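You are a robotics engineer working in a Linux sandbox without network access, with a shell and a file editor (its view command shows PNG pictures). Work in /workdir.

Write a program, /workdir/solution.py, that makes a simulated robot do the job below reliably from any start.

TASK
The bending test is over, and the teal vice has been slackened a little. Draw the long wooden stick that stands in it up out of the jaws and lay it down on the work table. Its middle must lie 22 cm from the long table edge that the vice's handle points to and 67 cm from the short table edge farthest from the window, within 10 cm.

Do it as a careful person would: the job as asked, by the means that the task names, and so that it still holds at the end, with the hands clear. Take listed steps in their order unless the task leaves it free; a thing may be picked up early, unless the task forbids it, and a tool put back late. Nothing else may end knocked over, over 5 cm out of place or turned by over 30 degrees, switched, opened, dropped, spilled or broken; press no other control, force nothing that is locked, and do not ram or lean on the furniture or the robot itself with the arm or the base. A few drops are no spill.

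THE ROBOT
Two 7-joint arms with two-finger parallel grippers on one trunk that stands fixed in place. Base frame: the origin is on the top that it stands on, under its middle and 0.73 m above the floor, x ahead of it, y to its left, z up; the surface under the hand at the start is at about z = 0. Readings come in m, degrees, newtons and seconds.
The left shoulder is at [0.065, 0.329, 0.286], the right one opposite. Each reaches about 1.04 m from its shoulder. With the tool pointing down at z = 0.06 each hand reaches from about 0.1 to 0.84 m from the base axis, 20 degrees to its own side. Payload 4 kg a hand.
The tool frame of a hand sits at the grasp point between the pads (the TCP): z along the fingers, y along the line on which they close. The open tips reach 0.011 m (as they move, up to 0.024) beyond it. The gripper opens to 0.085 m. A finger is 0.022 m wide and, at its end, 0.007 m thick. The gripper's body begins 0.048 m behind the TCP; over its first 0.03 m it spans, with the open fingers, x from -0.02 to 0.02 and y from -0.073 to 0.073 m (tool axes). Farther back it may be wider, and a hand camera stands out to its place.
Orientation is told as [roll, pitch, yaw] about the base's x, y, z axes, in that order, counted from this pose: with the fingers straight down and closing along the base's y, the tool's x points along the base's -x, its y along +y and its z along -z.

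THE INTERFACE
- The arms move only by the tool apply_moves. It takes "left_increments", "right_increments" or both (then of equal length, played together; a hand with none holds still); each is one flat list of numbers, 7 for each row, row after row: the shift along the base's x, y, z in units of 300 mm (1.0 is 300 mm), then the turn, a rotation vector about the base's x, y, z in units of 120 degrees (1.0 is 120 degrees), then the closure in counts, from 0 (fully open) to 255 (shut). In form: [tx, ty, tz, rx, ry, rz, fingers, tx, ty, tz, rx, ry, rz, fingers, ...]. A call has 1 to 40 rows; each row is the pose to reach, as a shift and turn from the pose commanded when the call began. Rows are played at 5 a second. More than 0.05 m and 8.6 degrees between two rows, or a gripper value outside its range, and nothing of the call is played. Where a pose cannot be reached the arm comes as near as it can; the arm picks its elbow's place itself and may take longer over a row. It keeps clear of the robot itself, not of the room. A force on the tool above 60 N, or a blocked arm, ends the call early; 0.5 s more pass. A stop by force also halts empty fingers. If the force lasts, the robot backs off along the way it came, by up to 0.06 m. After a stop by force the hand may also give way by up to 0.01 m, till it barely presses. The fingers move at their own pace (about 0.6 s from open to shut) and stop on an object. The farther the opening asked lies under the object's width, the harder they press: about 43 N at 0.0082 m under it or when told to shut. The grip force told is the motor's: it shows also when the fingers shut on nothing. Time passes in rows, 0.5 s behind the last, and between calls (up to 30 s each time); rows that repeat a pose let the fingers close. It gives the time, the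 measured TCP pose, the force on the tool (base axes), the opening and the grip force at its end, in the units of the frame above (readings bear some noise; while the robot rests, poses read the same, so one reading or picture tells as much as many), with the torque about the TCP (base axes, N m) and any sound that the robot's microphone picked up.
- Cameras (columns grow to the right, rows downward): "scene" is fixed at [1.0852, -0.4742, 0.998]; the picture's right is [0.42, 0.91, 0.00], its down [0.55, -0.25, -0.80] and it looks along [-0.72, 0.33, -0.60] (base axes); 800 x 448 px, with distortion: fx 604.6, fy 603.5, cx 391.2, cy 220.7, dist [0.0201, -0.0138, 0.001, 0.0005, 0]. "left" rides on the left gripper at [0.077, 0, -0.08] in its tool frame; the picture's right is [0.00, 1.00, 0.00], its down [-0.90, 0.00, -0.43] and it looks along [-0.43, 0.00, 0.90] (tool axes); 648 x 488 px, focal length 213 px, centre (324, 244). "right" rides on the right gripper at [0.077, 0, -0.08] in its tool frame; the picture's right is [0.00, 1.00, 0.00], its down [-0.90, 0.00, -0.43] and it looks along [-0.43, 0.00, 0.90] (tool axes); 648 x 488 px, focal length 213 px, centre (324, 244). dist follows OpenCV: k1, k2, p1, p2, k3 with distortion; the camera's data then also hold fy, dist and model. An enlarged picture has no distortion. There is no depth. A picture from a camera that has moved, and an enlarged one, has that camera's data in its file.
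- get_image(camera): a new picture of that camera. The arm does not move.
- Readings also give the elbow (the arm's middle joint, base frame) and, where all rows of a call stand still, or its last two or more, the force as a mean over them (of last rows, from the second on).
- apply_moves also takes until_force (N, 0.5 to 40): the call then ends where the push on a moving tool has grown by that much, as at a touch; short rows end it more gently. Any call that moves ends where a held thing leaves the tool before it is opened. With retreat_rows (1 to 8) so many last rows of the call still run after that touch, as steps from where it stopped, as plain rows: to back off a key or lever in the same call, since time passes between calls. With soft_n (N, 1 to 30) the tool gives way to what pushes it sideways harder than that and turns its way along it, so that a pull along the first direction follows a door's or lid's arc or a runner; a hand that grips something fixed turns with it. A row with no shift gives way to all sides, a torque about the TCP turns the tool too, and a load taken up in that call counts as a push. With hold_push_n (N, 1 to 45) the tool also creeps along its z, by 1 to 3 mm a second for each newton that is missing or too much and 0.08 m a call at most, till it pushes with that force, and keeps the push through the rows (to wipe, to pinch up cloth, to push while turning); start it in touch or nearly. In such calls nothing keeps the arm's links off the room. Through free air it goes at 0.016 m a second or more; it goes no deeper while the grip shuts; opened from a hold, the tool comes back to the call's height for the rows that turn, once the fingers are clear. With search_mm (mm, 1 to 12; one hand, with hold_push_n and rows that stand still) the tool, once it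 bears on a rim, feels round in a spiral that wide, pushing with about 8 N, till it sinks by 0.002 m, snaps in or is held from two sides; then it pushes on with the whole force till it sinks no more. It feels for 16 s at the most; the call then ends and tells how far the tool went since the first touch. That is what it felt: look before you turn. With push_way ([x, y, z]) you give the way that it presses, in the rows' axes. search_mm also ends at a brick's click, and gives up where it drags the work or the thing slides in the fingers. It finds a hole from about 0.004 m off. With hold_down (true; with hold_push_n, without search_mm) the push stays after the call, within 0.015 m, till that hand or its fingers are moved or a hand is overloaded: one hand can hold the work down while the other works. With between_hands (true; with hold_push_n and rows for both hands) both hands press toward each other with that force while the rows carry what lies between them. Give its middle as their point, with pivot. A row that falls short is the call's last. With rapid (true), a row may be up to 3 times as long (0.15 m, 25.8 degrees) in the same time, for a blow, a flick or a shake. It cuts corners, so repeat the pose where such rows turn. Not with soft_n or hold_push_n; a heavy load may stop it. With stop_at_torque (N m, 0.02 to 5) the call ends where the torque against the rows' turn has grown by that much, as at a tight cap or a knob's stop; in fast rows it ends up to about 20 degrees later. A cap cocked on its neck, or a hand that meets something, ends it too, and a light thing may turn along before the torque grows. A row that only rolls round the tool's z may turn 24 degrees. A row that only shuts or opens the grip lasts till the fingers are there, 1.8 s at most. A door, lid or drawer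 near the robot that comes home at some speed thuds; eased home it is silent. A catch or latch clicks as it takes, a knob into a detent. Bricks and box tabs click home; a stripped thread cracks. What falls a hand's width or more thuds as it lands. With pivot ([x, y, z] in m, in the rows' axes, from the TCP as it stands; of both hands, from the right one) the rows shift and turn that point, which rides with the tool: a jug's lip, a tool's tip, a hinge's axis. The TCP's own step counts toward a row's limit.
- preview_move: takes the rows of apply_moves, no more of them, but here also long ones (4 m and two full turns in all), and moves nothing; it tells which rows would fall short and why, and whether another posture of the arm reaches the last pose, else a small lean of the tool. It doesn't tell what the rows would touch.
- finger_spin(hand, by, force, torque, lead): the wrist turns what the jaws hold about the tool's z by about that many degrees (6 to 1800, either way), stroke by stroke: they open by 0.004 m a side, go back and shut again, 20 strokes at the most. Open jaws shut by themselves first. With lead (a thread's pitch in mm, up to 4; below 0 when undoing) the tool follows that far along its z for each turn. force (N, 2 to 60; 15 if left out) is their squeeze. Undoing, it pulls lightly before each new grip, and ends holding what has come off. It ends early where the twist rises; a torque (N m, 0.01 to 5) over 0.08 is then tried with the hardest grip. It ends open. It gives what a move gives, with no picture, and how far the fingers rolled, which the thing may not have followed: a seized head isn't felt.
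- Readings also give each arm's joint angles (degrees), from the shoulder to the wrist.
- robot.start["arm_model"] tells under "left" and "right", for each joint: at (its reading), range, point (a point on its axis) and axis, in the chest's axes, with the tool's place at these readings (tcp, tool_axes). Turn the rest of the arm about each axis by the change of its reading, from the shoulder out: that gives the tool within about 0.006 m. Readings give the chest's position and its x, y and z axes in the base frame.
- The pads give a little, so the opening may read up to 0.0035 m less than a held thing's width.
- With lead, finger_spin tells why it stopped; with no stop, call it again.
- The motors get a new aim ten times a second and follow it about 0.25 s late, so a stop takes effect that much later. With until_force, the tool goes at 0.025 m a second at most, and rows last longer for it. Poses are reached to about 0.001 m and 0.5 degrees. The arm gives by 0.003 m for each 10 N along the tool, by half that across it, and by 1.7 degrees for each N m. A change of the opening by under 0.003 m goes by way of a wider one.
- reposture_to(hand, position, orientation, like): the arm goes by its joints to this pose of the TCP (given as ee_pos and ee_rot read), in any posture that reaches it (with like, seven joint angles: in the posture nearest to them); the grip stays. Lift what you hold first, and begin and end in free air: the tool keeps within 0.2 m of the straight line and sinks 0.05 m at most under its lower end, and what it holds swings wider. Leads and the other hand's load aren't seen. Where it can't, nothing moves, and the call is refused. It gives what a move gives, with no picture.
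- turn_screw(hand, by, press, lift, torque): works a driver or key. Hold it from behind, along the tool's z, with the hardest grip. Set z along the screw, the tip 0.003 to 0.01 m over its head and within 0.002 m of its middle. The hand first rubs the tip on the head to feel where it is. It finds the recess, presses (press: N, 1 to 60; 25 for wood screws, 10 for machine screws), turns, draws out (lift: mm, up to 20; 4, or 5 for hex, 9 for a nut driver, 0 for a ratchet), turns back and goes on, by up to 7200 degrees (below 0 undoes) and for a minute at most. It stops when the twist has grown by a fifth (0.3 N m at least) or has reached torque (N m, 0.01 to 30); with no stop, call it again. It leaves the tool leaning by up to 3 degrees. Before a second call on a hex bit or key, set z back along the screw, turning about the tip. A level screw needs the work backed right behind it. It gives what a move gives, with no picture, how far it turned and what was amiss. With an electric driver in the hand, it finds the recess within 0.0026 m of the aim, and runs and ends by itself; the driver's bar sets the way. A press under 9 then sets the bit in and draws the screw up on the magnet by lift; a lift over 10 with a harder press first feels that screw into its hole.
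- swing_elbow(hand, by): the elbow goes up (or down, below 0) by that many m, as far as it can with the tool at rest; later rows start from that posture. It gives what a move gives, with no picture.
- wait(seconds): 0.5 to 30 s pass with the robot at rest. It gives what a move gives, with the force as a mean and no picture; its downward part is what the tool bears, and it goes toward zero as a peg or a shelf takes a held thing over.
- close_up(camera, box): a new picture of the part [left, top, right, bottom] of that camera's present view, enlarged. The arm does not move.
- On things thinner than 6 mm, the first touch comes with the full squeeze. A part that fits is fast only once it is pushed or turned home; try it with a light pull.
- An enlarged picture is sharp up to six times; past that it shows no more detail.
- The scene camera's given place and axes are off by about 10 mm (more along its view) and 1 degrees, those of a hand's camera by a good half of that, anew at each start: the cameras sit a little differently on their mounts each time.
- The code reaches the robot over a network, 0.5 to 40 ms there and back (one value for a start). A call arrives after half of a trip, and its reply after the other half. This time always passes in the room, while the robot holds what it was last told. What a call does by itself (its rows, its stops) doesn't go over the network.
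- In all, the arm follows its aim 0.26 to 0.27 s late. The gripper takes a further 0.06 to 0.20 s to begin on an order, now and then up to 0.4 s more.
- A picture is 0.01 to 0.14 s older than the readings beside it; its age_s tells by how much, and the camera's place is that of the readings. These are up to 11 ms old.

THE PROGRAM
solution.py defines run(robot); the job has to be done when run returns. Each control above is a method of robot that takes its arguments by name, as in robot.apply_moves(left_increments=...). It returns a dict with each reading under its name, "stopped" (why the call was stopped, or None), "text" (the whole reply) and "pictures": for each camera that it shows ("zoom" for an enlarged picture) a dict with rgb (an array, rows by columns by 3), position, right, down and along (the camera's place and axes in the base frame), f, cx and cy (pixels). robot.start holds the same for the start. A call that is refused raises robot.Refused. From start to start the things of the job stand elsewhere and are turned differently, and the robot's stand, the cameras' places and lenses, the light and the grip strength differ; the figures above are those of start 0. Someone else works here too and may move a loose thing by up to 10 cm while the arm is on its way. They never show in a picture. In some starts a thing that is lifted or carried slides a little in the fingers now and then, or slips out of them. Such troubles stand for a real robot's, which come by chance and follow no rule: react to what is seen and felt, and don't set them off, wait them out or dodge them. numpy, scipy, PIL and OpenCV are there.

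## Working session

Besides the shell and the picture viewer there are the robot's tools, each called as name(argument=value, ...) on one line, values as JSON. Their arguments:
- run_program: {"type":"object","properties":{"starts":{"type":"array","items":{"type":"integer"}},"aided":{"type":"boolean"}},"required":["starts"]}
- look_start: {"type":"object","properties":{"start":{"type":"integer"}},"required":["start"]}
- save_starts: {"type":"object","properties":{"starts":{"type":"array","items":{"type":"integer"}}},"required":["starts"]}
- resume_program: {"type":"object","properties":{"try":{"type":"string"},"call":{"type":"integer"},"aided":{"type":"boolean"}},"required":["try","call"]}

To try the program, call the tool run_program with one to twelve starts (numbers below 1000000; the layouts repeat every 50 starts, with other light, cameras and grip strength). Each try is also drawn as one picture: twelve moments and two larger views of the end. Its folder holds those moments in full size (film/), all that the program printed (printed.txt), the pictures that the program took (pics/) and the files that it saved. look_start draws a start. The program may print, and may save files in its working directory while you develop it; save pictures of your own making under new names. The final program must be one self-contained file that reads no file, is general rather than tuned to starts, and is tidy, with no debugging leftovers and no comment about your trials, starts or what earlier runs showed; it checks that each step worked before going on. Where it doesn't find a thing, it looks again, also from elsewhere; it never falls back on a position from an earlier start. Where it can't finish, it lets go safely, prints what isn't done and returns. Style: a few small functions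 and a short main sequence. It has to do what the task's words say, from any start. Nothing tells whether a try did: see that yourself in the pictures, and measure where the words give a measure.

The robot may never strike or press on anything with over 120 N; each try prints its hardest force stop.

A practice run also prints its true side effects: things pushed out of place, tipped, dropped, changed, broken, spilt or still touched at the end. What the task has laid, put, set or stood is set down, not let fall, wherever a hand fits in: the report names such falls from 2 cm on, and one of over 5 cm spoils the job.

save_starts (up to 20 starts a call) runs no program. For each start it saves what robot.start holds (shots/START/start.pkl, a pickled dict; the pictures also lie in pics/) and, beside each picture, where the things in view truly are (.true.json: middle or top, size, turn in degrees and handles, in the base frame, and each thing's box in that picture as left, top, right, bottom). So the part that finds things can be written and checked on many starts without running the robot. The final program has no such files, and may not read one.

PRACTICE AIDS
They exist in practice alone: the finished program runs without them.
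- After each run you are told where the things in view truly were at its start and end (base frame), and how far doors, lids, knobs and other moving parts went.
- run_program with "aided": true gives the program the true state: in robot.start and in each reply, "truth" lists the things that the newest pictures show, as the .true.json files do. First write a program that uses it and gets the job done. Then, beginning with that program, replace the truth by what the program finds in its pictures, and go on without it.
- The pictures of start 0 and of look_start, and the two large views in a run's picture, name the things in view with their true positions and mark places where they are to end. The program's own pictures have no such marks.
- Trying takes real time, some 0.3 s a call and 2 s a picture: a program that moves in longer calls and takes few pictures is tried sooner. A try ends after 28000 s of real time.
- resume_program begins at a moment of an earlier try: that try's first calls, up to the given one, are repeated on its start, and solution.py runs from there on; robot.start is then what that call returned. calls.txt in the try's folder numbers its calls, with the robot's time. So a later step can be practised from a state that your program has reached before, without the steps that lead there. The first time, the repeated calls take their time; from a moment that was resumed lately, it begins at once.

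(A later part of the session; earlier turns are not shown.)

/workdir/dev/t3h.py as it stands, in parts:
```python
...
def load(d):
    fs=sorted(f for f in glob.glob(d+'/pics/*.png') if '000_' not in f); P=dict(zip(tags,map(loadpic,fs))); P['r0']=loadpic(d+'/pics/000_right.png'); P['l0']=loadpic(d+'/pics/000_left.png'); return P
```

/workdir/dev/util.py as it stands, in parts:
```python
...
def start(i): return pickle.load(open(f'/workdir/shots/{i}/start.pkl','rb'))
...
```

```bash
cd /workdir; cat dev/main.py
```

```text
"""Draw the long stick out of the vice and lay it on the work table.

The right hand takes the stick at its middle from the side, so that a quarter
turn brings it level with the fingers pointing down. The robot stands at the
long table edge that the vice's handle points to, with the window to its left.
"""
from typing import NamedTuple

import cv2
import numpy as np
from scipy import ndimage
from scipy.spatial.transform import Rotation

FROM_LONG_EDGE, FROM_SHORT_EDGE = 0.22, 0.67
NEAR_ENOUGH = 0.08              # the 0.10 m allowed, less the error of measuring
LENGTH = 0.615                  # of the long stick
GRIP_DEPTH = 0.009              # how far beyond the TCP the stick is held
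ATTEMPTS = 5
OPEN, AJAR, SHUT = 0, 175, 255
UP = np.array([0.0, 0.0, 1.0])
DOWN = Rotation.from_matrix(np.diag([-1.0, 1.0, -1.0]))

# Poses from which the hand camera overlooks the table: TCP and backward tilt.
LOOKOUTS = [((0.46, -0.02, 0.42), 0), ((0.31, -0.04, 0.42), 0), ((0.19, -0.08, 0.40), 13),
            ((0.27, -0.17, 0.38), 20), ((0.45, -0.18, 0.40), 5), ((0.52, 0.08, 0.42), 10)]
READY = np.array([0.25, -0.10, 0.42])

# Maps of the table top are kept on this grid.
CELL = 0.0025
GRID = np.stack(np.meshgrid(np.arange(-0.35, 0.85, CELL), np.arange(-1.0, 1.0, CELL), [0.0],
                            indexing="ij"), -1)[:, :, 0]


class Stick(NamedTuple):
    middle: np.ndarray
    axis: np.ndarray

    @property
    def upright(self):
        return self.axis[2] > 0.9


def log(*a): print(*a, file=open('log.txt', 'a'))  # DEV


class Trouble(Exception):
    """A step did not work."""


def unit(vector):
    return np.asarray(vector, float) / np.linalg.norm(vector)


def about(axis, degrees):
    return Rotation.from_euler(axis, degrees, degrees=True)


def facing(approach, axis):
    """The tool orientation with x along `axis` and the fingers nearest to `approach`."""
    across = unit(np.cross(approach, axis))
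    return Rotation.from_matrix(np.column_stack([axis, across, np.cross(axis, across)]))


# ---------------------------------------------------------------- pictures

def sample(picture, image, points):
    """The values of `image` where the picture shows these points; NaN outside it."""
    rays = points - picture["position"]
    depth = np.maximum(rays @ picture["along"], 1e-3)
    u, v = ((picture[centre] + picture["f"] * (rays @ picture[axis]) / depth).astype("f4")
            for centre, axis in (("cx", "right"), ("cy", "down")))
    return cv2.remap(image.astype("f4"), u, v, cv2.INTER_LINEAR, borderValue=(np.nan,) * 4)


def on_map(values, points):
    """The values of a table map at these points."""
    cells = np.moveaxis((points - GRID[0, 0])[..., :2] / CELL, -1, 0)
    return ndimage.map_coordinates(values, cells, order=0)


def colours(picture, opening):
    """Log colours, with the bright table as zero and NaN where the fingers are."""
    rgb = cv2.GaussianBlur(picture["rgb"].astype("f4"), (0, 0), 0.6) + 8
    grey = rgb.mean(2)
    colour = np.log(rgb / np.median(rgb[grey >= np.percentile(grey, 80)], axis=0))
    v, u = np.indices(grey.shape)
    x, y = (u - picture["cx"]) / picture["f"], (v - picture["cy"]) / picture["f"]
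    colour[y > 0.1 + 0.6 * abs(abs(x) - 5.3 * opening)] = np.nan
    return colour


def woodness(colour):
    red, green, blue = np.moveaxis(colour, -1, 0)
    return np.clip(np.minimum(red - blue, 3 * (green - blue)), 0, 0.5) * (red > green)


def mount_error(picture, tcp, rotation, opening):
    """How far the camera sits from its given place (tool axes), from the open fingers' outline."""
    y, tip, gap = opening / 2, 0.011, 0.0007
    edges = [((0.011, y + 0.001, tip), (0.011, y + 0.006, tip), (0, 0, gap)),
             ((0.009, y, tip), (-0.007, y, tip), (0, -gap, 0)),
             ((-0.011, y, tip - 0.005), (-0.011, y, tip - 0.03), (0, -gap, 0))]
    rim = np.vstack([np.linspace(a, b, 6) for a, b, _ in edges])
    outward = np.repeat([out for _, _, out in edges], 6, axis=0)
    rim, outward = (np.vstack([side, side * [1, -1, 1]]) for side in (rim, outward))
    light = np.log(picture["rgb"].mean(2) + 40)
    error = np.zeros(3)
    for step in (0.0015, 0.0004):
        shifts = error + step * np.mgrid[-12:13, -12:13, -12:13].reshape(3, -1).T
        outer, inner = (sample(picture, light, tcp + (rim + out - shifts[:, None]) @ rotation.as_matrix().T)
                        for out in (outward, -outward))
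        contrast = np.clip(outer - inner, -0.5, 0.5).mean(1)
        error = shifts[contrast.argmax()]
    return error if contrast.max() > 0.2 else np.zeros(3)


# ---------------------------------------------------------------- the table

def find_edge(views, headings, distances):
    """The strongest drop from bright top to dark floor, as (outward normal, distance), or None."""
    edges = []
    for heading in np.radians(headings):
        out = np.array([np.cos(heading), np.sin(heading), 0])
        points = distances[:, None, None] * out + np.arange(-1, 1, 0.01)[:, None] * np.cross(UP, out)
        light = np.hstack([sample(view, view["colour"][..., 1], points) for view in views])
        drop = np.minimum(light[:-2], light[1:-1] + 0.15) - light[2:]
        length = 0.01 * np.nansum(np.clip(drop / 0.3, -1, 1) * (light[:-2] > -0.45), axis=1)
        edges.append((length.max(), out, distances[1 + length.argmax()]))
    length, out, distance = max(edges, key=lambda edge: edge[0])
    return (out, distance) if length > 0.3 else None


def find_edges(views):
    """The long edge behind the robot and the short edge to its right, or None."""
    rear = find_edge(views, np.arange(160, 200, 0.5), np.arange(0, 0.4, 0.004))
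    if rear is None:
        return None
    heading = np.degrees(np.arctan2(rear[0][1], rear[0][0])) + 90
    end = find_edge(views, heading + np.arange(-2, 2.5, 0.5), np.arange(0.35, 1.1, 0.004))
    return end and (rear, end)


def thin_wood(view):
    """Map of the narrow wooden things that a view shows."""
    wood = np.nan_to_num(woodness(sample(view, view["colour"], GRID)))
    return cv2.morphologyEx(wood, cv2.MORPH_TOPHAT, np.ones((9, 9))) > 0.05


class Table:
    """The goal and what lies around it."""

    def __init__(self, edges, arm_bases):
        (rear, to_rear), (end, to_end) = edges
        self.goal = np.linalg.solve([rear, end, UP], [to_rear - FROM_LONG_EDGE, to_end - FROM_SHORT_EDGE, 0])
        self.ahead, self.left = -rear, np.cross(rear, UP)
        self.arm_bases = arm_bases
        self.free = np.zeros(GRID.shape[:2], bool)
        self.other_wood = np.zeros(GRID.shape[:2], bool)

    def update(self, view, stick):
        """Note where the view shows bare table or other wood, passing over what the long stick hides."""
        rays, to_stick = GRID - view["position"], stick.middle - view["position"]
        normal = np.cross(rays, stick.axis)
        hidden = ((abs(normal @ to_stick) < 0.013 * np.linalg.norm(normal, axis=2))
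                  & (np.cross(GRID - stick.middle, stick.axis) @ np.cross(to_stick, stick.axis) > 0))
        colour = sample(view, view["colour"], GRID)
        seen = np.isfinite(colour).all(2) & ~hidden
        coded = np.clip(200 + 100 * np.nan_to_num(colour, nan=-0.1), 0, 255).astype("u1")
        around = cv2.medianBlur(coded, 21).astype(float)
        plain = abs(cv2.blur(coded, (2, 2)) - around).max(2) < 13
        bare = plain & (around.min(2) > 145) & (np.ptp(around, axis=2) < 20)
        self.free[seen] = bare[seen]
        self.other_wood |= ndimage.binary_dilation(thin_wood(view) & seen, iterations=5)

    def clearance(self):
        """Map of the distance to the nearest thing, edge or arm base."""
        room = ndimage.distance_transform_edt(self.free) * CELL
        for base in self.arm_bases:
            room = np.minimum(room, np.linalg.norm(GRID - base, axis=2) - 0.05)
        return room

    def hand_fits(self, points):
        """Whether a hand that points down at these points stays off the robot's post and arm bases."""
        return (np.linalg.norm(points[..., :2], axis=-1) > 0.145) & np.all(
            [np.linalg.norm((points - base)[..., :2], axis=-1) > 0.2 for base in self.arm_bases], axis=0)

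    def free_place(self, held_at):
        """The clear place nearest to the goal for a stick held this far from its middle."""
        room = self.clearance()
        middles = self.goal + np.mgrid[-0.1:0.1:0.004, -0.25:0.25:0.01, 0:1].reshape(3, -1).T
        miss = np.linalg.norm(middles - self.goal, axis=1)
        places = []
        for turn in np.arange(-12, 13, 2):
            axis = about("z", turn).apply(self.left)
            hand = middles + held_at * axis
            line = middles[:, None] + np.linspace(-0.01 - LENGTH / 2, LENGTH / 2 + 0.01, 80)[:, None] * axis
            gap = np.minimum(on_map(room, line).min(1), on_map(room, hand) - 0.01)
            cost = (miss + 10 * np.maximum(miss - 0.07, 0) + 3 * np.maximum(0.025 - gap, 0)
                    + 0.001 * abs(turn) + 10 * ~self.hand_fits(hand) + (gap < 0.006))
            places.append((cost.min(), Stick(middles[cost.argmin()], axis)))
        return min(places, key=lambda place: place[0])[1]

    def free_grip(self, stick, base):
        """How far from its middle the arm on this base best takes the lying stick."""
        offsets = np.linspace(-0.27, 0.27, 55)
        spots = stick.middle + offsets[:, None] * stick.axis
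        cost = (abs(offsets) + 20 * np.maximum(0.035 - on_map(self.clearance(), spots), 0)
                + 20 * np.maximum(np.linalg.norm(spots - base, axis=1) - 0.66, 0) + 10 * ~self.hand_fits(spots))
        return offsets[cost.argmin()]


# ---------------------------------------------------------------- the stick

def find_vice(views):
    """The middle of the largest teal patch, or None."""
    red, green, blue = np.moveaxis([sample(view, view["colour"], GRID + 0.03 * UP) for view in views], -1, 0)
    teal = (green - red > 0.2) & (blue - red > 0.15) & (abs(green - blue) < 0.2)
    teal = ndimage.binary_opening(teal.any(0), iterations=2)
    labels, _ = ndimage.label(ndimage.binary_dilation(teal, iterations=6))
    sizes = np.bincount(labels[teal], minlength=1)
    return GRID[teal & (labels == sizes.argmax())].mean(0) if sizes.max() * CELL ** 2 > 0.002 else None


def sight(view, guess, reach):
    """Points along the guess, moved sideways to where the view shows the stick, or None."""
    along = np.linspace(-0.22, 0.22, 89)
    line = guess.middle + along[:, None] * guess.axis
    across = unit(np.cross(guess.axis, guess.middle - view["position"]))
    offsets = np.arange(-reach - 0.014, reach + 0.014, 0.0005)
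    wood = woodness(view["colour"])
    best, found = 0.08, None
    for slope in np.linspace(-4 * reach, 4 * reach, 61):
        sheared = line + slope * along[:, None] * across
        strip = sample(view, wood, sheared[:, None] + offsets[:, None] * across)
        strip = ndimage.gaussian_filter1d(strip, 5, axis=1, truncate=2.5)
        ridge = strip[:, 28:-28] - np.maximum(strip[:, :-56], strip[:, 56:])
        seen = np.isfinite(ridge)
        score = np.nansum(np.minimum(ridge, 0.3), axis=0) / np.maximum(seen.sum(0), 25)
        k = score.argmax()
        if score[k] > best:
            best, found = score[k], sheared[seen[:, k]] + offsets[28 + k] * across
    return found


def locate(views, guess, reach):
    """The stick within `reach` of a guess, from its bearings in several views, or None."""
    sideways = np.linalg.svd([guess.axis])[2][1:]
    rows, misses = list(0.01 * np.eye(4)), [0.0] * 4
    for view in views:
        points = sight(view, guess, reach)
        if points is None:
            continue
        normal = unit(np.cross(points[0] - view["position"], points[-1] - view["position"]))
        for point in points[[0, -1]]:
            along = (point - guess.middle) @ guess.axis
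            rows.append(np.r_[sideways @ normal, along * sideways @ normal])
            misses.append(normal @ (point - guess.middle - along * guess.axis))
    if len(rows) < 8:
        return None
    shift, lean = np.linalg.lstsq(rows, misses, rcond=None)[0].reshape(2, 2) @ sideways
    if np.linalg.norm(lean) < 0.05:     # too slight to be told from the cameras' errors
        shift, lean = np.linalg.lstsq(np.array(rows)[:, :2], misses, rcond=None)[0] @ sideways, 0
    return Stick(guess.middle + shift, unit(guess.axis + lean))


def find_standing(views):
    """The stick upright in the vice, or None."""
    vice = find_vice(views)
    stick = None if vice is None else locate(views, Stick(vice + LENGTH / 2 * UP, UP), 0.08)
    if stick is None or not stick.upright or np.linalg.norm(stick.middle - LENGTH / 2 * stick.axis - vice) > 0.09:
        return None
    return stick


def find_lying(views, table):
    """The long stick on the table, as the longest line of thin wood that is new there, or None."""
    points = GRID[np.any([thin_wood(view) for view in views], axis=0) & ~table.other_wood]
    if len(points) < 100:
        return None
    nearness = 1 / (1 + 2 * np.linalg.norm(points - table.goal, axis=1))
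    lines = []
    for axis in about("z", np.arange(-90, 90, 0.5)).apply(table.left):
        lanes = np.round((points @ np.cross(UP, axis) + 2) / 0.005).astype(int)
        votes = np.convolve(np.bincount(lanes, nearness), [1, 2, 1], "same")
        lines.append((votes.max(), axis, points[abs(lanes - votes.argmax()) <= 1]))
    _, axis, inside = max(lines, key=lambda line: line[0])
    centre, steps = inside.mean(0), np.arange(-1, 1, 0.005)
    present = np.histogram((inside - centre) @ axis, steps)[0] > 0
    cover = ndimage.uniform_filter1d(present.astype(float), round(LENGTH / 0.005))
    shift = steps[:-1][cover > cover.max() - 0.01].mean()
    return Stick(centre + shift * axis + 0.004 * UP, axis) if cover.max() > 0.55 else None


# ---------------------------------------------------------------- the hands

class Hand:
    """One arm, moved along straight lines between tool poses."""

    def __init__(self, robot, side):
        self.robot, self.side, self.reading = robot, side, robot.start
        self.base = np.array(robot.start["arm_model"][side]["point"][0]) * [1, 1, 0]
        self.closure, self.mount = OPEN, None

    def read(self, name):
        return np.array(self.reading[f"{self.side}_{name}"])

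    @property
    def position(self):
        return self.read("ee_pos")

    @property
    def rotation(self):
        return about("xyz", self.read("ee_rot")) * DOWN

    @property
    def holding(self):
        return self.closure == SHUT and 0.002 < self.read("opening") < 0.014

    def play(self, poses, **options):
        """Pass through the poses and settle on the last; true if the call was not stopped."""
        rows = [[*(position - self.position) / 0.3,
                 *(rotation * self.rotation.inv()).as_rotvec(degrees=True) / 120, self.closure]
                for position, rotation in poses + 2 * poses[-1:]]
        self.reading = self.robot.apply_moves(**{f"{self.side}_increments": np.ravel(rows).tolist()}, **options)
        log('  ', self.side, *[self.read(k).tolist() for k in ('ee_pos', 'force', 'torque', 'opening', 'joint angles')], self.reading['time'], [l for l in self.reading['text'].split('\n') if not l.startswith(('left_', 'right_', 'time', 'chest', 'stops so')) and 'joints allow' not in l])  # DEV
        return not self.reading["stopped"]

    def line_to(self, position, rotation=None, step=0.03):
        """Poses along a straight line, starting and ending softly."""
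        shift = position - self.position
        turn = np.zeros(3) if rotation is None else (rotation * self.rotation.inv()).as_rotvec()
        count = min(38, 1 + int(max(np.linalg.norm(shift) / step, np.degrees(np.linalg.norm(turn)) / 5)))
        return [(self.position + part * shift, Rotation.from_rotvec(part * turn) * self.rotation)
                for part in np.sin(np.pi / 2 * np.arange(1, count + 1) / count) ** 2]

    def go_near(self, position, rotation=None, step=0.03):
        if not self.play(self.line_to(position, rotation, step)):
            raise Trouble(self.reading["stopped"])

    def move(self, position, rotation=None, step=0.03):
        self.go_near(position, rotation, step)
        if np.linalg.norm(self.position - position) > 0.01:
            raise Trouble(f"the {self.side} hand did not reach {np.round(position, 2)}")

    def feel(self, position, force=4):
        """Move gently toward a position; true if something resisted on the way."""
        return not self.play(self.line_to(position, step=0.004), until_force=force)

    def fingers(self, closure):
        self.closure = closure
        self.play(4 * [(self.position, self.rotation)])

    def rest(self, seconds):
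        self.reading = self.robot.wait(seconds=seconds)

    def look(self):
        self.rest(0.5)
        view = dict(self.robot.get_image(camera=self.side)["pictures"][self.side])
        if self.mount is None:
            self.mount = mount_error(view, self.position, self.rotation, self.read("opening"))
        view["position"] = view["position"] + self.rotation.apply(self.mount)
        view["colour"] = colours(view, self.read("opening"))
        return view


# ---------------------------------------------------------------- the steps

def search(hand, views, find, what):
    """Add views, three at least and then one by one, until `find` makes something of them."""
    while True:
        found = find(views) if len(views) >= 3 else None
        if found:
            return found
        if len(views) == len(LOOKOUTS):
            raise Trouble(f"{what} could not be found")
        position, tilt = LOOKOUTS[len(views)]
        hand.go_near(np.array(position), about("y", tilt) * DOWN)
        views.append(hand.look())


def look_closely(hand, views, guess, position, rotation):
    """Refine a guess of the stick with two more views, taken on either side of a tool pose."""
    views = list(views)
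    for aside in (0.08, -0.06):
        hand.go_near(position + rotation.apply([0.05, aside, 0]), rotation)
        views.append(hand.look())
    stick = locate(views, guess, 0.035)
    log('near', stick)  # DEV
    if stick is None or locate(views[-2:], stick, 0.015) is None:
        raise Trouble("the stick was not seen from near by")
    return stick


def stand_aside(hand, stick):
    """Step the left hand back from the stick, then swing it outward about its own base."""
    position = hand.position + 0.04 * unit((hand.position - stick.middle) * [1, 1, 0])
    position[2] = min(position[2], 0.44)
    hand.go_near(position)
    arm, rotation = hand.position - hand.base, hand.rotation
    swing = 65 - np.degrees(np.arctan2(arm[1], arm[0]))
    hand.play([(hand.base + turn.apply(arm), turn * rotation) for turn in about("z", np.linspace(0, swing, 25))])
    if np.linalg.norm((hand.position - stick.middle)[:2]) < 0.2:
        raise Trouble("the left hand did not get out of the way")


def grip(hand):
    hand.fingers(SHUT)
    if not hand.holding:
        raise Trouble("the fingers missed the stick")


def give_way(hand, across):
    """Shift the hand across the jaws until the stick in them is no longer bent."""
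    for _ in range(3):
        hand.rest(2)
        push = hand.read("force") @ across
        log('push', push, hand.read("torque"))  # DEV
        if abs(push) < 0.4:
            return
        hand.move(hand.position + 0.0009 * np.clip(push, -5, 5) * across)


def pull_free(hand, axis, across):
    """Pull the stick up lightly; where it catches on a jaw, ease back and rock it a little."""
    start = hand.position
    for rock in 0.001 * np.array([0, -1, 1, -2, 2, -3, 3]):
        give_way(hand, across)
        hand.move(hand.position + rock * across)
        if not hand.feel(hand.position + (0.14 - (hand.position - start) @ axis) * axis, force=10):
            break
        if not hand.holding:
            raise Trouble("the stick slipped out of the fingers")
        hand.move(hand.position - 0.004 * axis)
    else:
        raise Trouble("the stick is caught in the jaws")
    torque = hand.read("torque")
    hand.move(hand.position + 0.008 * across)
    if np.linalg.norm(hand.read("torque") - torque) > 0.14:
        hand.move(hand.position - 0.008 * across)
        raise Trouble("the stick slid in the fingers and is still in the jaws")


def draw_out(hand, stick, table, views):
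    """Take the standing stick at its middle and draw it up out of the vice."""
    stick = look_closely(hand, views, Stick(stick.middle, UP), stick.middle - 0.08 * table.left, facing(table.left, UP))
    rotation = facing(table.left, stick.axis)
    hand.move(stick.middle - rotation.apply([0, 0, 0.06]), rotation)
    hand.move(stick.middle - rotation.apply([0, 0, GRIP_DEPTH]), step=0.01)
    grip(hand)
    pull_free(hand, stick.axis, table.ahead)
    return 0.0


def pick_up(hand, stick, table, views):
    """Take the lying stick from above; returns how far from its middle it is held."""
    held_at = table.free_grip(stick, hand.base)
    stick = look_closely(hand, [], stick, stick.middle + held_at * stick.axis + 0.22 * UP, facing(-UP, stick.axis))
    spot = stick.middle + held_at * stick.axis
    hand.closure = AJAR
    hand.move(spot + 0.07 * UP, facing(-UP, stick.axis))
    if hand.feel(spot + 0.006 * UP):
        hand.move(hand.position + 0.0015 * UP)
    grip(hand)
    hand.go_near(spot * [1, 1, 0] + 0.25 * UP, step=0.02)
    room_to_turn = 0.17 + (LENGTH / 2 + abs(held_at)) * abs(stick.axis[0])
    hand.go_near(np.maximum(hand.position, [room_to_turn, -1, 0]))
    return held_at


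def lay_down(hand, table, held_at):
    """Bring the stick level, look at its place once more and lower it until the table bears."""
    place = table.free_place(held_at)
    hand.move(place.middle + held_at * place.axis + 0.11 * table.ahead + 0.27 * UP, facing(-UP, place.axis))
    view = hand.look()
    table.update(view, Stick(hand.position - GRIP_DEPTH * UP, place.axis))
    place = table.free_place(held_at)
    log('place', place)  # DEV
    spot = place.middle + held_at * place.axis
    hand.move(spot + 0.12 * UP, facing(-UP, place.axis))
    hand.move(spot + 0.05 * UP, step=0.02)
    if not (hand.feel(spot + 0.01 * UP) and hand.holding):
        raise Trouble("the stick was not set down")
    hand.fingers(AJAR)


def let_go(hand, table):
    """Lower anything still held until it bears, open the fingers and draw back."""
    if hand.holding:
        hand.feel(hand.position * [1, 1, 0], force=8)
    if hand.closure == SHUT:
        hand.fingers(AJAR)
    hand.go_near(hand.position - hand.rotation.apply([0, 0, 0.12]))
    hand.closure = OPEN
    hand.go_near(READY, facing(-UP, table.left))


def transfer(hand, stick, table, views):
    """One attempt to take the stick and lay it at the goal; true if it was set down."""
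    try:
        hand.go_near(READY, facing(-UP, table.left))
        take = draw_out if stick.upright else pick_up
        lay_down(hand, table, take(hand, stick, table, views))
        return True
    except (Trouble, hand.robot.Refused) as trouble:
        print("Attempt broken off:", trouble)
        return False
    finally:
        let_go(hand, table)


def run(robot):
    left, right = Hand(robot, "left"), Hand(robot, "right")
    try:
        views = []
        table = Table(search(right, views, find_edges, "the table's edges"), [left.base, right.base])
        stick = search(right, views, find_standing, "the stick in the vice")
        log(table.goal, table.left, stick)  # DEV
        for view in views:
            table.update(view, stick)
        stand_aside(left, stick)
        for _ in range(ATTEMPTS):
            laid = transfer(right, stick, table, views)
            views = []
            stick = search(right, views, lambda views: find_standing(views) or find_lying(views, table), "the stick")
            log('found', stick)  # DEV
            miss = np.linalg.norm(stick.middle - table.goal)
            if laid and miss < NEAR_ENOUGH:
                print(f"Done: the stick lies on the table, its middle {100 * miss:.0f} cm from the goal.")
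                return
        raise Trouble("no attempt succeeded")
    except (Trouble, robot.Refused) as trouble:
        print(f"Not done: the stick has not been confirmed lying at its place ({trouble}).")
```

```bash
cd /workdir; cat summ.py; ls runs | tail -20; cat dev/mk.sh; cat dev/hook.py
```

```text
import json,pickle,sys,glob,numpy as np
for i in map(int,sys.argv[1:]):
    s=pickle.load(open(f'shots/{i}/start.pkl','rb'))
    th=[]
    for c in ('scene','left','right'):
        th+=json.load(open(f'shots/{i}/pics/000_{c}.true.json'))['things']
    seen={}
    for t in th:
        seen[(t['name'],tuple(t.get('centre',t.get('top'))))]=t
    print('==',i,'L',s['left_ee_pos'],s['left_ee_rot'],'R',s['right_ee_pos'],s['right_ee_rot'],'cam',s['pictures']['scene']['position'],s['pictures']['scene']['f'], 'sh',s['arm_model']['left']['point'][0],s['arm_model']['right']['point'][0])
    st=sorted([t for t in seen.values() if t['name'].startswith('long')],key=lambda t:t['centre'][2])
    print('  stick',len(st),st[0]['centre'],st[-1]['centre'],[(t['size'],t['yaw'],t['tilt']) for t in st if 'size' in t])
    for t in seen.values():
        if not t['name'].startswith('long'): print('  ',t['name'],t.get('centre',t.get('top')),t.get('size'),t.get('yaw'),t.get('axis'),t.get('now'))
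007_start50
007_start51
007_start52
007_start53
007_start54
007_start55
008_start52
009_start52
010_start16
010_start52
010_start56
010_start58
011_start0
011_start1
011_start2
011_start3
012_start0
012_start1
012_start3
012_start5
#!/bin/bash
cd /workdir; cat dev/main.py dev/hook.py > solution.py; echo "CASES = $1" >> solution.py


# ---- test wrapper (development only): lets the stick fall at a chosen moment
import inspect, os
_run = run
def run(robot):
    real = robot.apply_moves
    key = int(abs(robot.start["left_ee_pos"][0]) * 1e4 + abs(robot.start["right_ee_pos"][1]) * 1e4)
    cases = CASES
    where, frac = cases[key % len(cases)]
    print("case", where, frac)
    state = {"done": False}
    class R:
        start, Refused, wait, get_image = robot.start, robot.Refused, robot.wait, robot.get_image
    def moves(**k):
        names = [f.function for f in inspect.stack()]
        rows = np.array(k.get("right_increments", [0] * 7)).reshape(-1, 7)
        hit = not state["done"] and ((where == "lift" and "feel" in names and "pull_free" in names) or (where == "turn" and "lay_down" in names))
        if not hit:
            return real(**k)
        state["done"] = True
        n = max(1, int(len(rows) * frac))
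        real(right_increments=rows[:n].ravel().tolist())
        real(right_increments=[0, 0, 0, 0, 0, 0, 150] * 10)
        r = real(right_increments=[0, 0, 0, 0, 0, 0, 255] * 5)
        if r["right_opening"] > 0.002 and n < len(rows):
            rest = rows[n:] - np.r_[rows[n - 1, :6], 0]
            if where == "lift":
                return real(right_increments=rest.ravel().tolist())
        r = dict(r)
        r["stopped"] = None if r["right_opening"] > 0.002 and n == len(rows) else "test: slipped"
        return r
    r = R(); r.apply_moves = moves; r.wait = robot.wait; r.get_image = robot.get_image
    _run(r)
```

```bash
cd /workdir; sed -i 's/axis=-1) > 0.2 for base in self.arm_bases/axis=-1) > 0.235 for base in self.arm_bases/' dev/main.py; grep -n "0.235" dev/main.py; cp dev/main.py solution.py; python -c "
import pickle
for i in (0,2):
    s=pickle.load(open(f'shots/{i}/start.pkl','rb')); print(s['arm_model']['left']['point'][0], s['arm_model']['right']['point'][0])
"
```

```text
185:            [np.linalg.norm((points - base)[..., :2], axis=-1) > 0.235 for base in self.arm_bases], axis=0)
[0.06, 0.33, -0.1283] [0.06, -0.33, -0.1283]
[0.06, 0.33, -0.1283] [0.06, -0.33, -0.1283]
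```

run_program(starts=[6,9,13,18,57,60,61,62,64,67,69,102])

```text
start 6: the program ran to its end; ended at 96 s after 48 calls; force stops 0; side effects: none; picture: runs/013_start6/film.png
truly, at the start (base frame, m): long wooden stick middle [0.335, 0.272, 0.308], turned 0.0 degrees; work table top [0.285, -0.14, 0.0], turned 0.0 degrees; long wooden stick middle [0.335, 0.272, 0.475], turned to -0.0 degrees (shut 0.0, open 100.0); long wooden stick middle [0.335, 0.272, 0.531], turned to -0.0 degrees (shut 0.0, open 100.0); long wooden stick middle [0.335, 0.272, 0.419], turned to -0.0 degrees (shut 0.0, open 100.0); long wooden stick middle [0.335, 0.272, 0.587], turned to 0.0 degrees (shut 0.0, open 100.0); long wooden stick middle [0.335, 0.272, 0.363], turned to -0.0 degrees (shut 0.0, open 100.0); long wooden stick middle [0.335, 0.272, 0.252], turned to 0.0 degrees (shut 0.0, open 100.0); long wooden stick middle [0.334, 0.272, 0.196], turned to 0.0 degrees (shut 0.0, open 100.0); long wooden stick middle [0.334, 0.272, 0.14], turned to 0.0 degrees (shut 0.0, open 100.0); long wooden stick middle [0.334, 0.272, 0.084], turned to 0.0 degrees (shut 0.0, open 100.0); pine block middle [0.4, 0.02, 0.019], turned 0.0 degrees; tape measure middle [0.4, -0.15, 0.033], turned 30.0 degrees; vice handle middle [0.251, 0.294, 0.05], turned to 780.0 degrees (shut 0.0, open 4368.0); vice jaw middle [0.31, 0.294, 0.047], slid to 0.0065 (shut 0.0, open 0.036); spare wooden stick middle [0.589, -0.006, 0.003], turned to -0.0 degrees (shut 0.0, open 100.0)
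truly, at the end (base frame, m): long wooden stick middle [0.143, -0.039, 0.005], turned 0.0 degrees; work table top [0.285, -0.14, 0.0], turned 0.0 degrees; long wooden stick middle [0.143, -0.095, 0.005], turned to -0.0 degrees (shut 0.0, open 100.0); pencil middle [0.23, -0.14, 0.004], turned 84.0 degrees; long wooden stick middle [0.143, -0.151, 0.005], turned to -0.0 degrees (shut 0.0, open 100.0); stick offcut middle [0.26, -0.01, 0.003], turned 20.0 degrees; long wooden stick middle [0.143, 0.017, 0.005], turned to 0.0 degrees (shut 0.0, open 100.0); long wooden stick middle [0.144, -0.207, 0.005], turned to -0.0 degrees (shut 0.0, open 100.0); stick offcut middle [0.32, -0.045, 0.003], turned -15.0 degrees; stick offcut middle [0.29, 0.035, 0.003], turned 5.0 degrees; long wooden stick middle [0.143, 0.073, 0.005], turned to 0.0 degrees (shut 0.0, open 100.0); tape measure middle [0.4, -0.15, 0.033], turned 30.0 degrees; long wooden stick middle [0.144, -0.263, 0.005], turned to -0.0 degrees (shut 0.0, open 100.0); pine block middle [0.4, 0.02, 0.019], turned 0.0 degrees
truly, parts that move: long wooden stick turns from 0 (shut) to 100 (open) degrees: -0 at the start, -0 to -0 on the way, 0 at the end; long wooden stick turns from 0 (shut) to 100 (open) degrees: -0 at the start, -0 to -0 on the way, 0 at the end; long wooden stick turns from 0 (shut) to 100 (open) degrees: -0 at the start, -0 to -0 on the way, 0 at the end; long wooden stick turns from 0 (shut) to 100 (open) degrees: 0 at the start, 0 to 0 on the way, 0 at the end; long wooden stick turns from 0 (shut) to 100 (open) degrees: -0 at the start, -0 to -0 on the way, 0 at the end; long wooden stick turns from 0 (shut) to 100 (open) degrees: 0 at the start, 0 to 0 on the way, -0 at the end; long wooden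 stick turns from 0 (shut) to 100 (open) degrees: 0 at the start, 0 to 0 on the way, -0 at the end; long wooden stick turns from 0 (shut) to 100 (open) degrees: 0 at the start, 0 to 0 on the way, -0 at the end
Done: the stick lies on the table, its middle 1 cm from the goal.

start 9: the program ran to its end; ended at 111 s after 57 calls; force stops 0; side effects: none; picture: runs/013_start9/film.png
truly, at the start (base frame, m): long wooden stick middle [0.335, 0.272, 0.308], turned 0.0 degrees; work table top [0.285, -0.14, 0.0], turned 0.0 degrees; long wooden stick middle [0.335, 0.272, 0.475], turned to -0.0 degrees (shut 0.0, open 100.0); long wooden stick middle [0.335, 0.272, 0.419], turned to -0.0 degrees (shut 0.0, open 100.0); long wooden stick middle [0.335, 0.272, 0.531], turned to -0.0 degrees (shut 0.0, open 100.0); long wooden stick middle [0.335, 0.272, 0.363], turned to -0.0 degrees (shut 0.0, open 100.0); long wooden stick middle [0.335, 0.272, 0.587], turned to 0.0 degrees (shut 0.0, open 100.0); long wooden stick middle [0.335, 0.272, 0.252], turned to 0.0 degrees (shut 0.0, open 100.0); long wooden stick middle [0.334, 0.272, 0.196], turned to 0.0 degrees (shut 0.0, open 100.0); long wooden stick middle [0.334, 0.272, 0.14], turned to 0.0 degrees (shut 0.0, open 100.0); long wooden stick middle [0.334, 0.272, 0.084], turned to 0.0 degrees (shut 0.0, open 100.0); vice handle middle [0.251, 0.294, 0.05], turned to 780.0 degrees (shut 0.0, open 4368.0); vice jaw middle [0.31, 0.294, 0.047], slid to 0.0065 (shut 0.0, open 0.036); long wooden stick middle [0.334, 0.272, 0.028], turned to 0.0 degrees (shut 0.0, open 100.0)
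truly, at the end (base frame, m): long wooden stick middle [0.151, -0.051, 0.005], turned 1.0 degrees; work table top [0.285, -0.14, 0.0], turned 0.0 degrees; long wooden stick middle [0.152, -0.106, 0.005], turned to 0.0 degrees (shut 0.0, open 100.0); pencil middle [0.23, -0.14, 0.004], turned 84.0 degrees; long wooden stick middle [0.153, -0.162, 0.005], turned to 0.0 degrees (shut 0.0, open 100.0); long wooden stick middle [0.151, 0.005, 0.005], turned to -0.0 degrees (shut 0.0, open 100.0); stick offcut middle [0.26, -0.01, 0.003], turned 20.0 degrees; stick offcut middle [0.32, -0.045, 0.003], turned -15.0 degrees; long wooden stick middle [0.154, -0.218, 0.005], turned to 0.0 degrees (shut 0.0, open 100.0); long wooden stick middle [0.15, 0.061, 0.005], turned to -0.0 degrees (shut 0.0, open 100.0); stick offcut middle [0.29, 0.035, 0.003], turned 5.0 degrees; tape measure middle [0.4, -0.15, 0.033], turned 30.0 degrees; short wooden stick middle [0.19, 0.533, 0.003], turned -57.0 degrees; long wooden stick middle [0.155, -0.274, 0.005], turned to 0.0 degrees (shut 0.0, open 100.0); long wooden stick middle [0.149, 0.117, 0.005], turned to -0.0 degrees (shut 0.0, open 100.0); short wooden stick middle [0.157, 0.583, 0.003], turned to 0.0 degrees (shut 0.0, open 100.0)
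truly, parts that move: long wooden stick turns from 0 (shut) to 100 (open) degrees: -0 at the start, -0 to -0 on the way, -0 at the end; long wooden stick turns from 0 (shut) to 100 (open) degrees: -0 at the start, -0 to -0 on the way, -0 at the end; long wooden stick turns from 0 (shut) to 100 (open) degrees: -0 at the start, -0 to -0 on the way, -0 at the end; long wooden stick turns from 0 (shut) to 100 (open) degrees: -0 at the start, -0 to -0 on the way, -0 at the end; long wooden stick turns from 0 (shut) to 100 (open) degrees: 0 at the start, 0 to 0 on the way, 0 at the end; long wooden stick turns from 0 (shut) to 100 (open) degrees: 0 at the start, 0 to 0 on the way, 0 at the end; long wooden stick turns from 0 (shut) to 100 (open) degrees: 0 at the start, 0 to 0 on the way, 0 at the end; long wooden stick turns from 0 (shut) to 100 (open) degrees: 0 at the start, 0 to 0 on the way, 0 at the end
Done: the stick lies on the table, its middle 1 cm from the goal.

start 13: the program ran to its end; ended at 96 s after 48 calls; force stops 0; side effects: none; picture: runs/013_start13/film.png
truly, at the start (base frame, m): long wooden stick middle [0.335, 0.272, 0.308], turned 0.0 degrees; work table top [0.285, -0.14, 0.0], turned 0.0 degrees; long wooden stick middle [0.335, 0.272, 0.531], turned to -0.0 degrees (shut 0.0, open 100.0); long wooden stick middle [0.335, 0.272, 0.475], turned to -0.0 degrees (shut 0.0, open 100.0); long wooden stick middle [0.335, 0.272, 0.587], turned to 0.0 degrees (shut 0.0, open 100.0); long wooden stick middle [0.335, 0.272, 0.419], turned to -0.0 degrees (shut 0.0, open 100.0); long wooden stick middle [0.335, 0.272, 0.363], turned to -0.0 degrees (shut 0.0, open 100.0); long wooden stick middle [0.335, 0.272, 0.252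], turned to 0.0 degrees (shut 0.0, open 100.0); long wooden stick middle [0.334, 0.272, 0.196], turned to 0.0 degrees (shut 0.0, open 100.0); long wooden stick middle [0.334, 0.272, 0.14], turned to 0.0 degrees (shut 0.0, open 100.0); pine block middle [0.4, 0.02, 0.019], turned 0.0 degrees; tape measure middle [0.4, -0.15, 0.033], turned 30.0 degrees; spare wooden stick middle [0.589, -0.006, 0.003], turned to -0.0 degrees (shut 0.0, open 100.0); spare wooden stick middle [0.591, 0.049, 0.003], turned to -0.0 degrees (shut 0.0, open 100.0); long wooden stick middle [0.334, 0.272, 0.084], turned to 0.0 degrees (shut 0.0, open 100.0); spare wooden stick middle [0.588, -0.062, 0.003], turned to -0.0 degrees (shut 0.0, open 100.0)
truly, at the end (base frame, m): long wooden stick middle [0.148, -0.041, 0.005], turned 0.0 degrees; work table top [0.285, -0.14, 0.0], turned 0.0 degrees; long wooden stick middle [0.149, -0.097, 0.005], turned to -0.0 degrees (shut 0.0, open 100.0); pencil middle [0.23, -0.14, 0.004], turned 84.0 degrees; long wooden stick middle [0.149, -0.153, 0.005], turned to -0.0 degrees (shut 0.0, open 100.0); long wooden stick middle [0.148, 0.015, 0.005], turned to 0.0 degrees (shut 0.0, open 100.0); stick offcut middle [0.26, -0.01, 0.003], turned 20.0 degrees; long wooden stick middle [0.149, -0.209, 0.005], turned to -0.0 degrees (shut 0.0, open 100.0); stick offcut middle [0.32, -0.045, 0.003], turned -15.0 degrees; long wooden stick middle [0.148, 0.071, 0.005], turned to 0.0 degrees (shut 0.0, open 100.0); stick offcut middle [0.29, 0.035, 0.003], turned 5.0 degrees; tape measure middle [0.4, -0.15, 0.033], turned 30.0 degrees; long wooden stick middle [0.149, -0.265, 0.005], turned to -0.0 degrees (shut 0.0, open 100.0); pine block middle [0.4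, 0.02, 0.019], turned 0.0 degrees; long wooden stick middle [0.148, 0.127, 0.005], turned to 0.0 degrees (shut 0.0, open 100.0); short wooden stick middle [0.223, 0.545, 0.003], turned to -0.0 degrees (shut 0.0, open 100.0)
truly, parts that move: long wooden stick turns from 0 (shut) to 100 (open) degrees: -0 at the start, -0 to -0 on the way, -0 at the end; long wooden stick turns from 0 (shut) to 100 (open) degrees: -0 at the start, -0 to -0 on the way, -0 at the end; long wooden stick turns from 0 (shut) to 100 (open) degrees: 0 at the start, 0 to 0 on the way, -0 at the end; long wooden stick turns from 0 (shut) to 100 (open) degrees: -0 at the start, -0 to -0 on the way, -0 at the end; long wooden stick turns from 0 (shut) to 100 (open) degrees: -0 at the start, -0 to -0 on the way, -0 at the end; long wooden stick turns from 0 (shut) to 100 (open) degrees: 0 at the start, 0 to 0 on the way, 0 at the end; long wooden stick turns from 0 (shut) to 100 (open) degrees: 0 at the start, 0 to 0 on the way, 0 at the end; long wooden stick turns from 0 (shut) to 100 (open) degrees: 0 at the start, 0 to 0 on the way, -0 at the end
Done: the stick lies on the table, its middle 1 cm from the goal.

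start 18: the program ran to its end; ended at 94 s after 48 calls; force stops 0; side effects: none; picture: runs/013_start18/film.png
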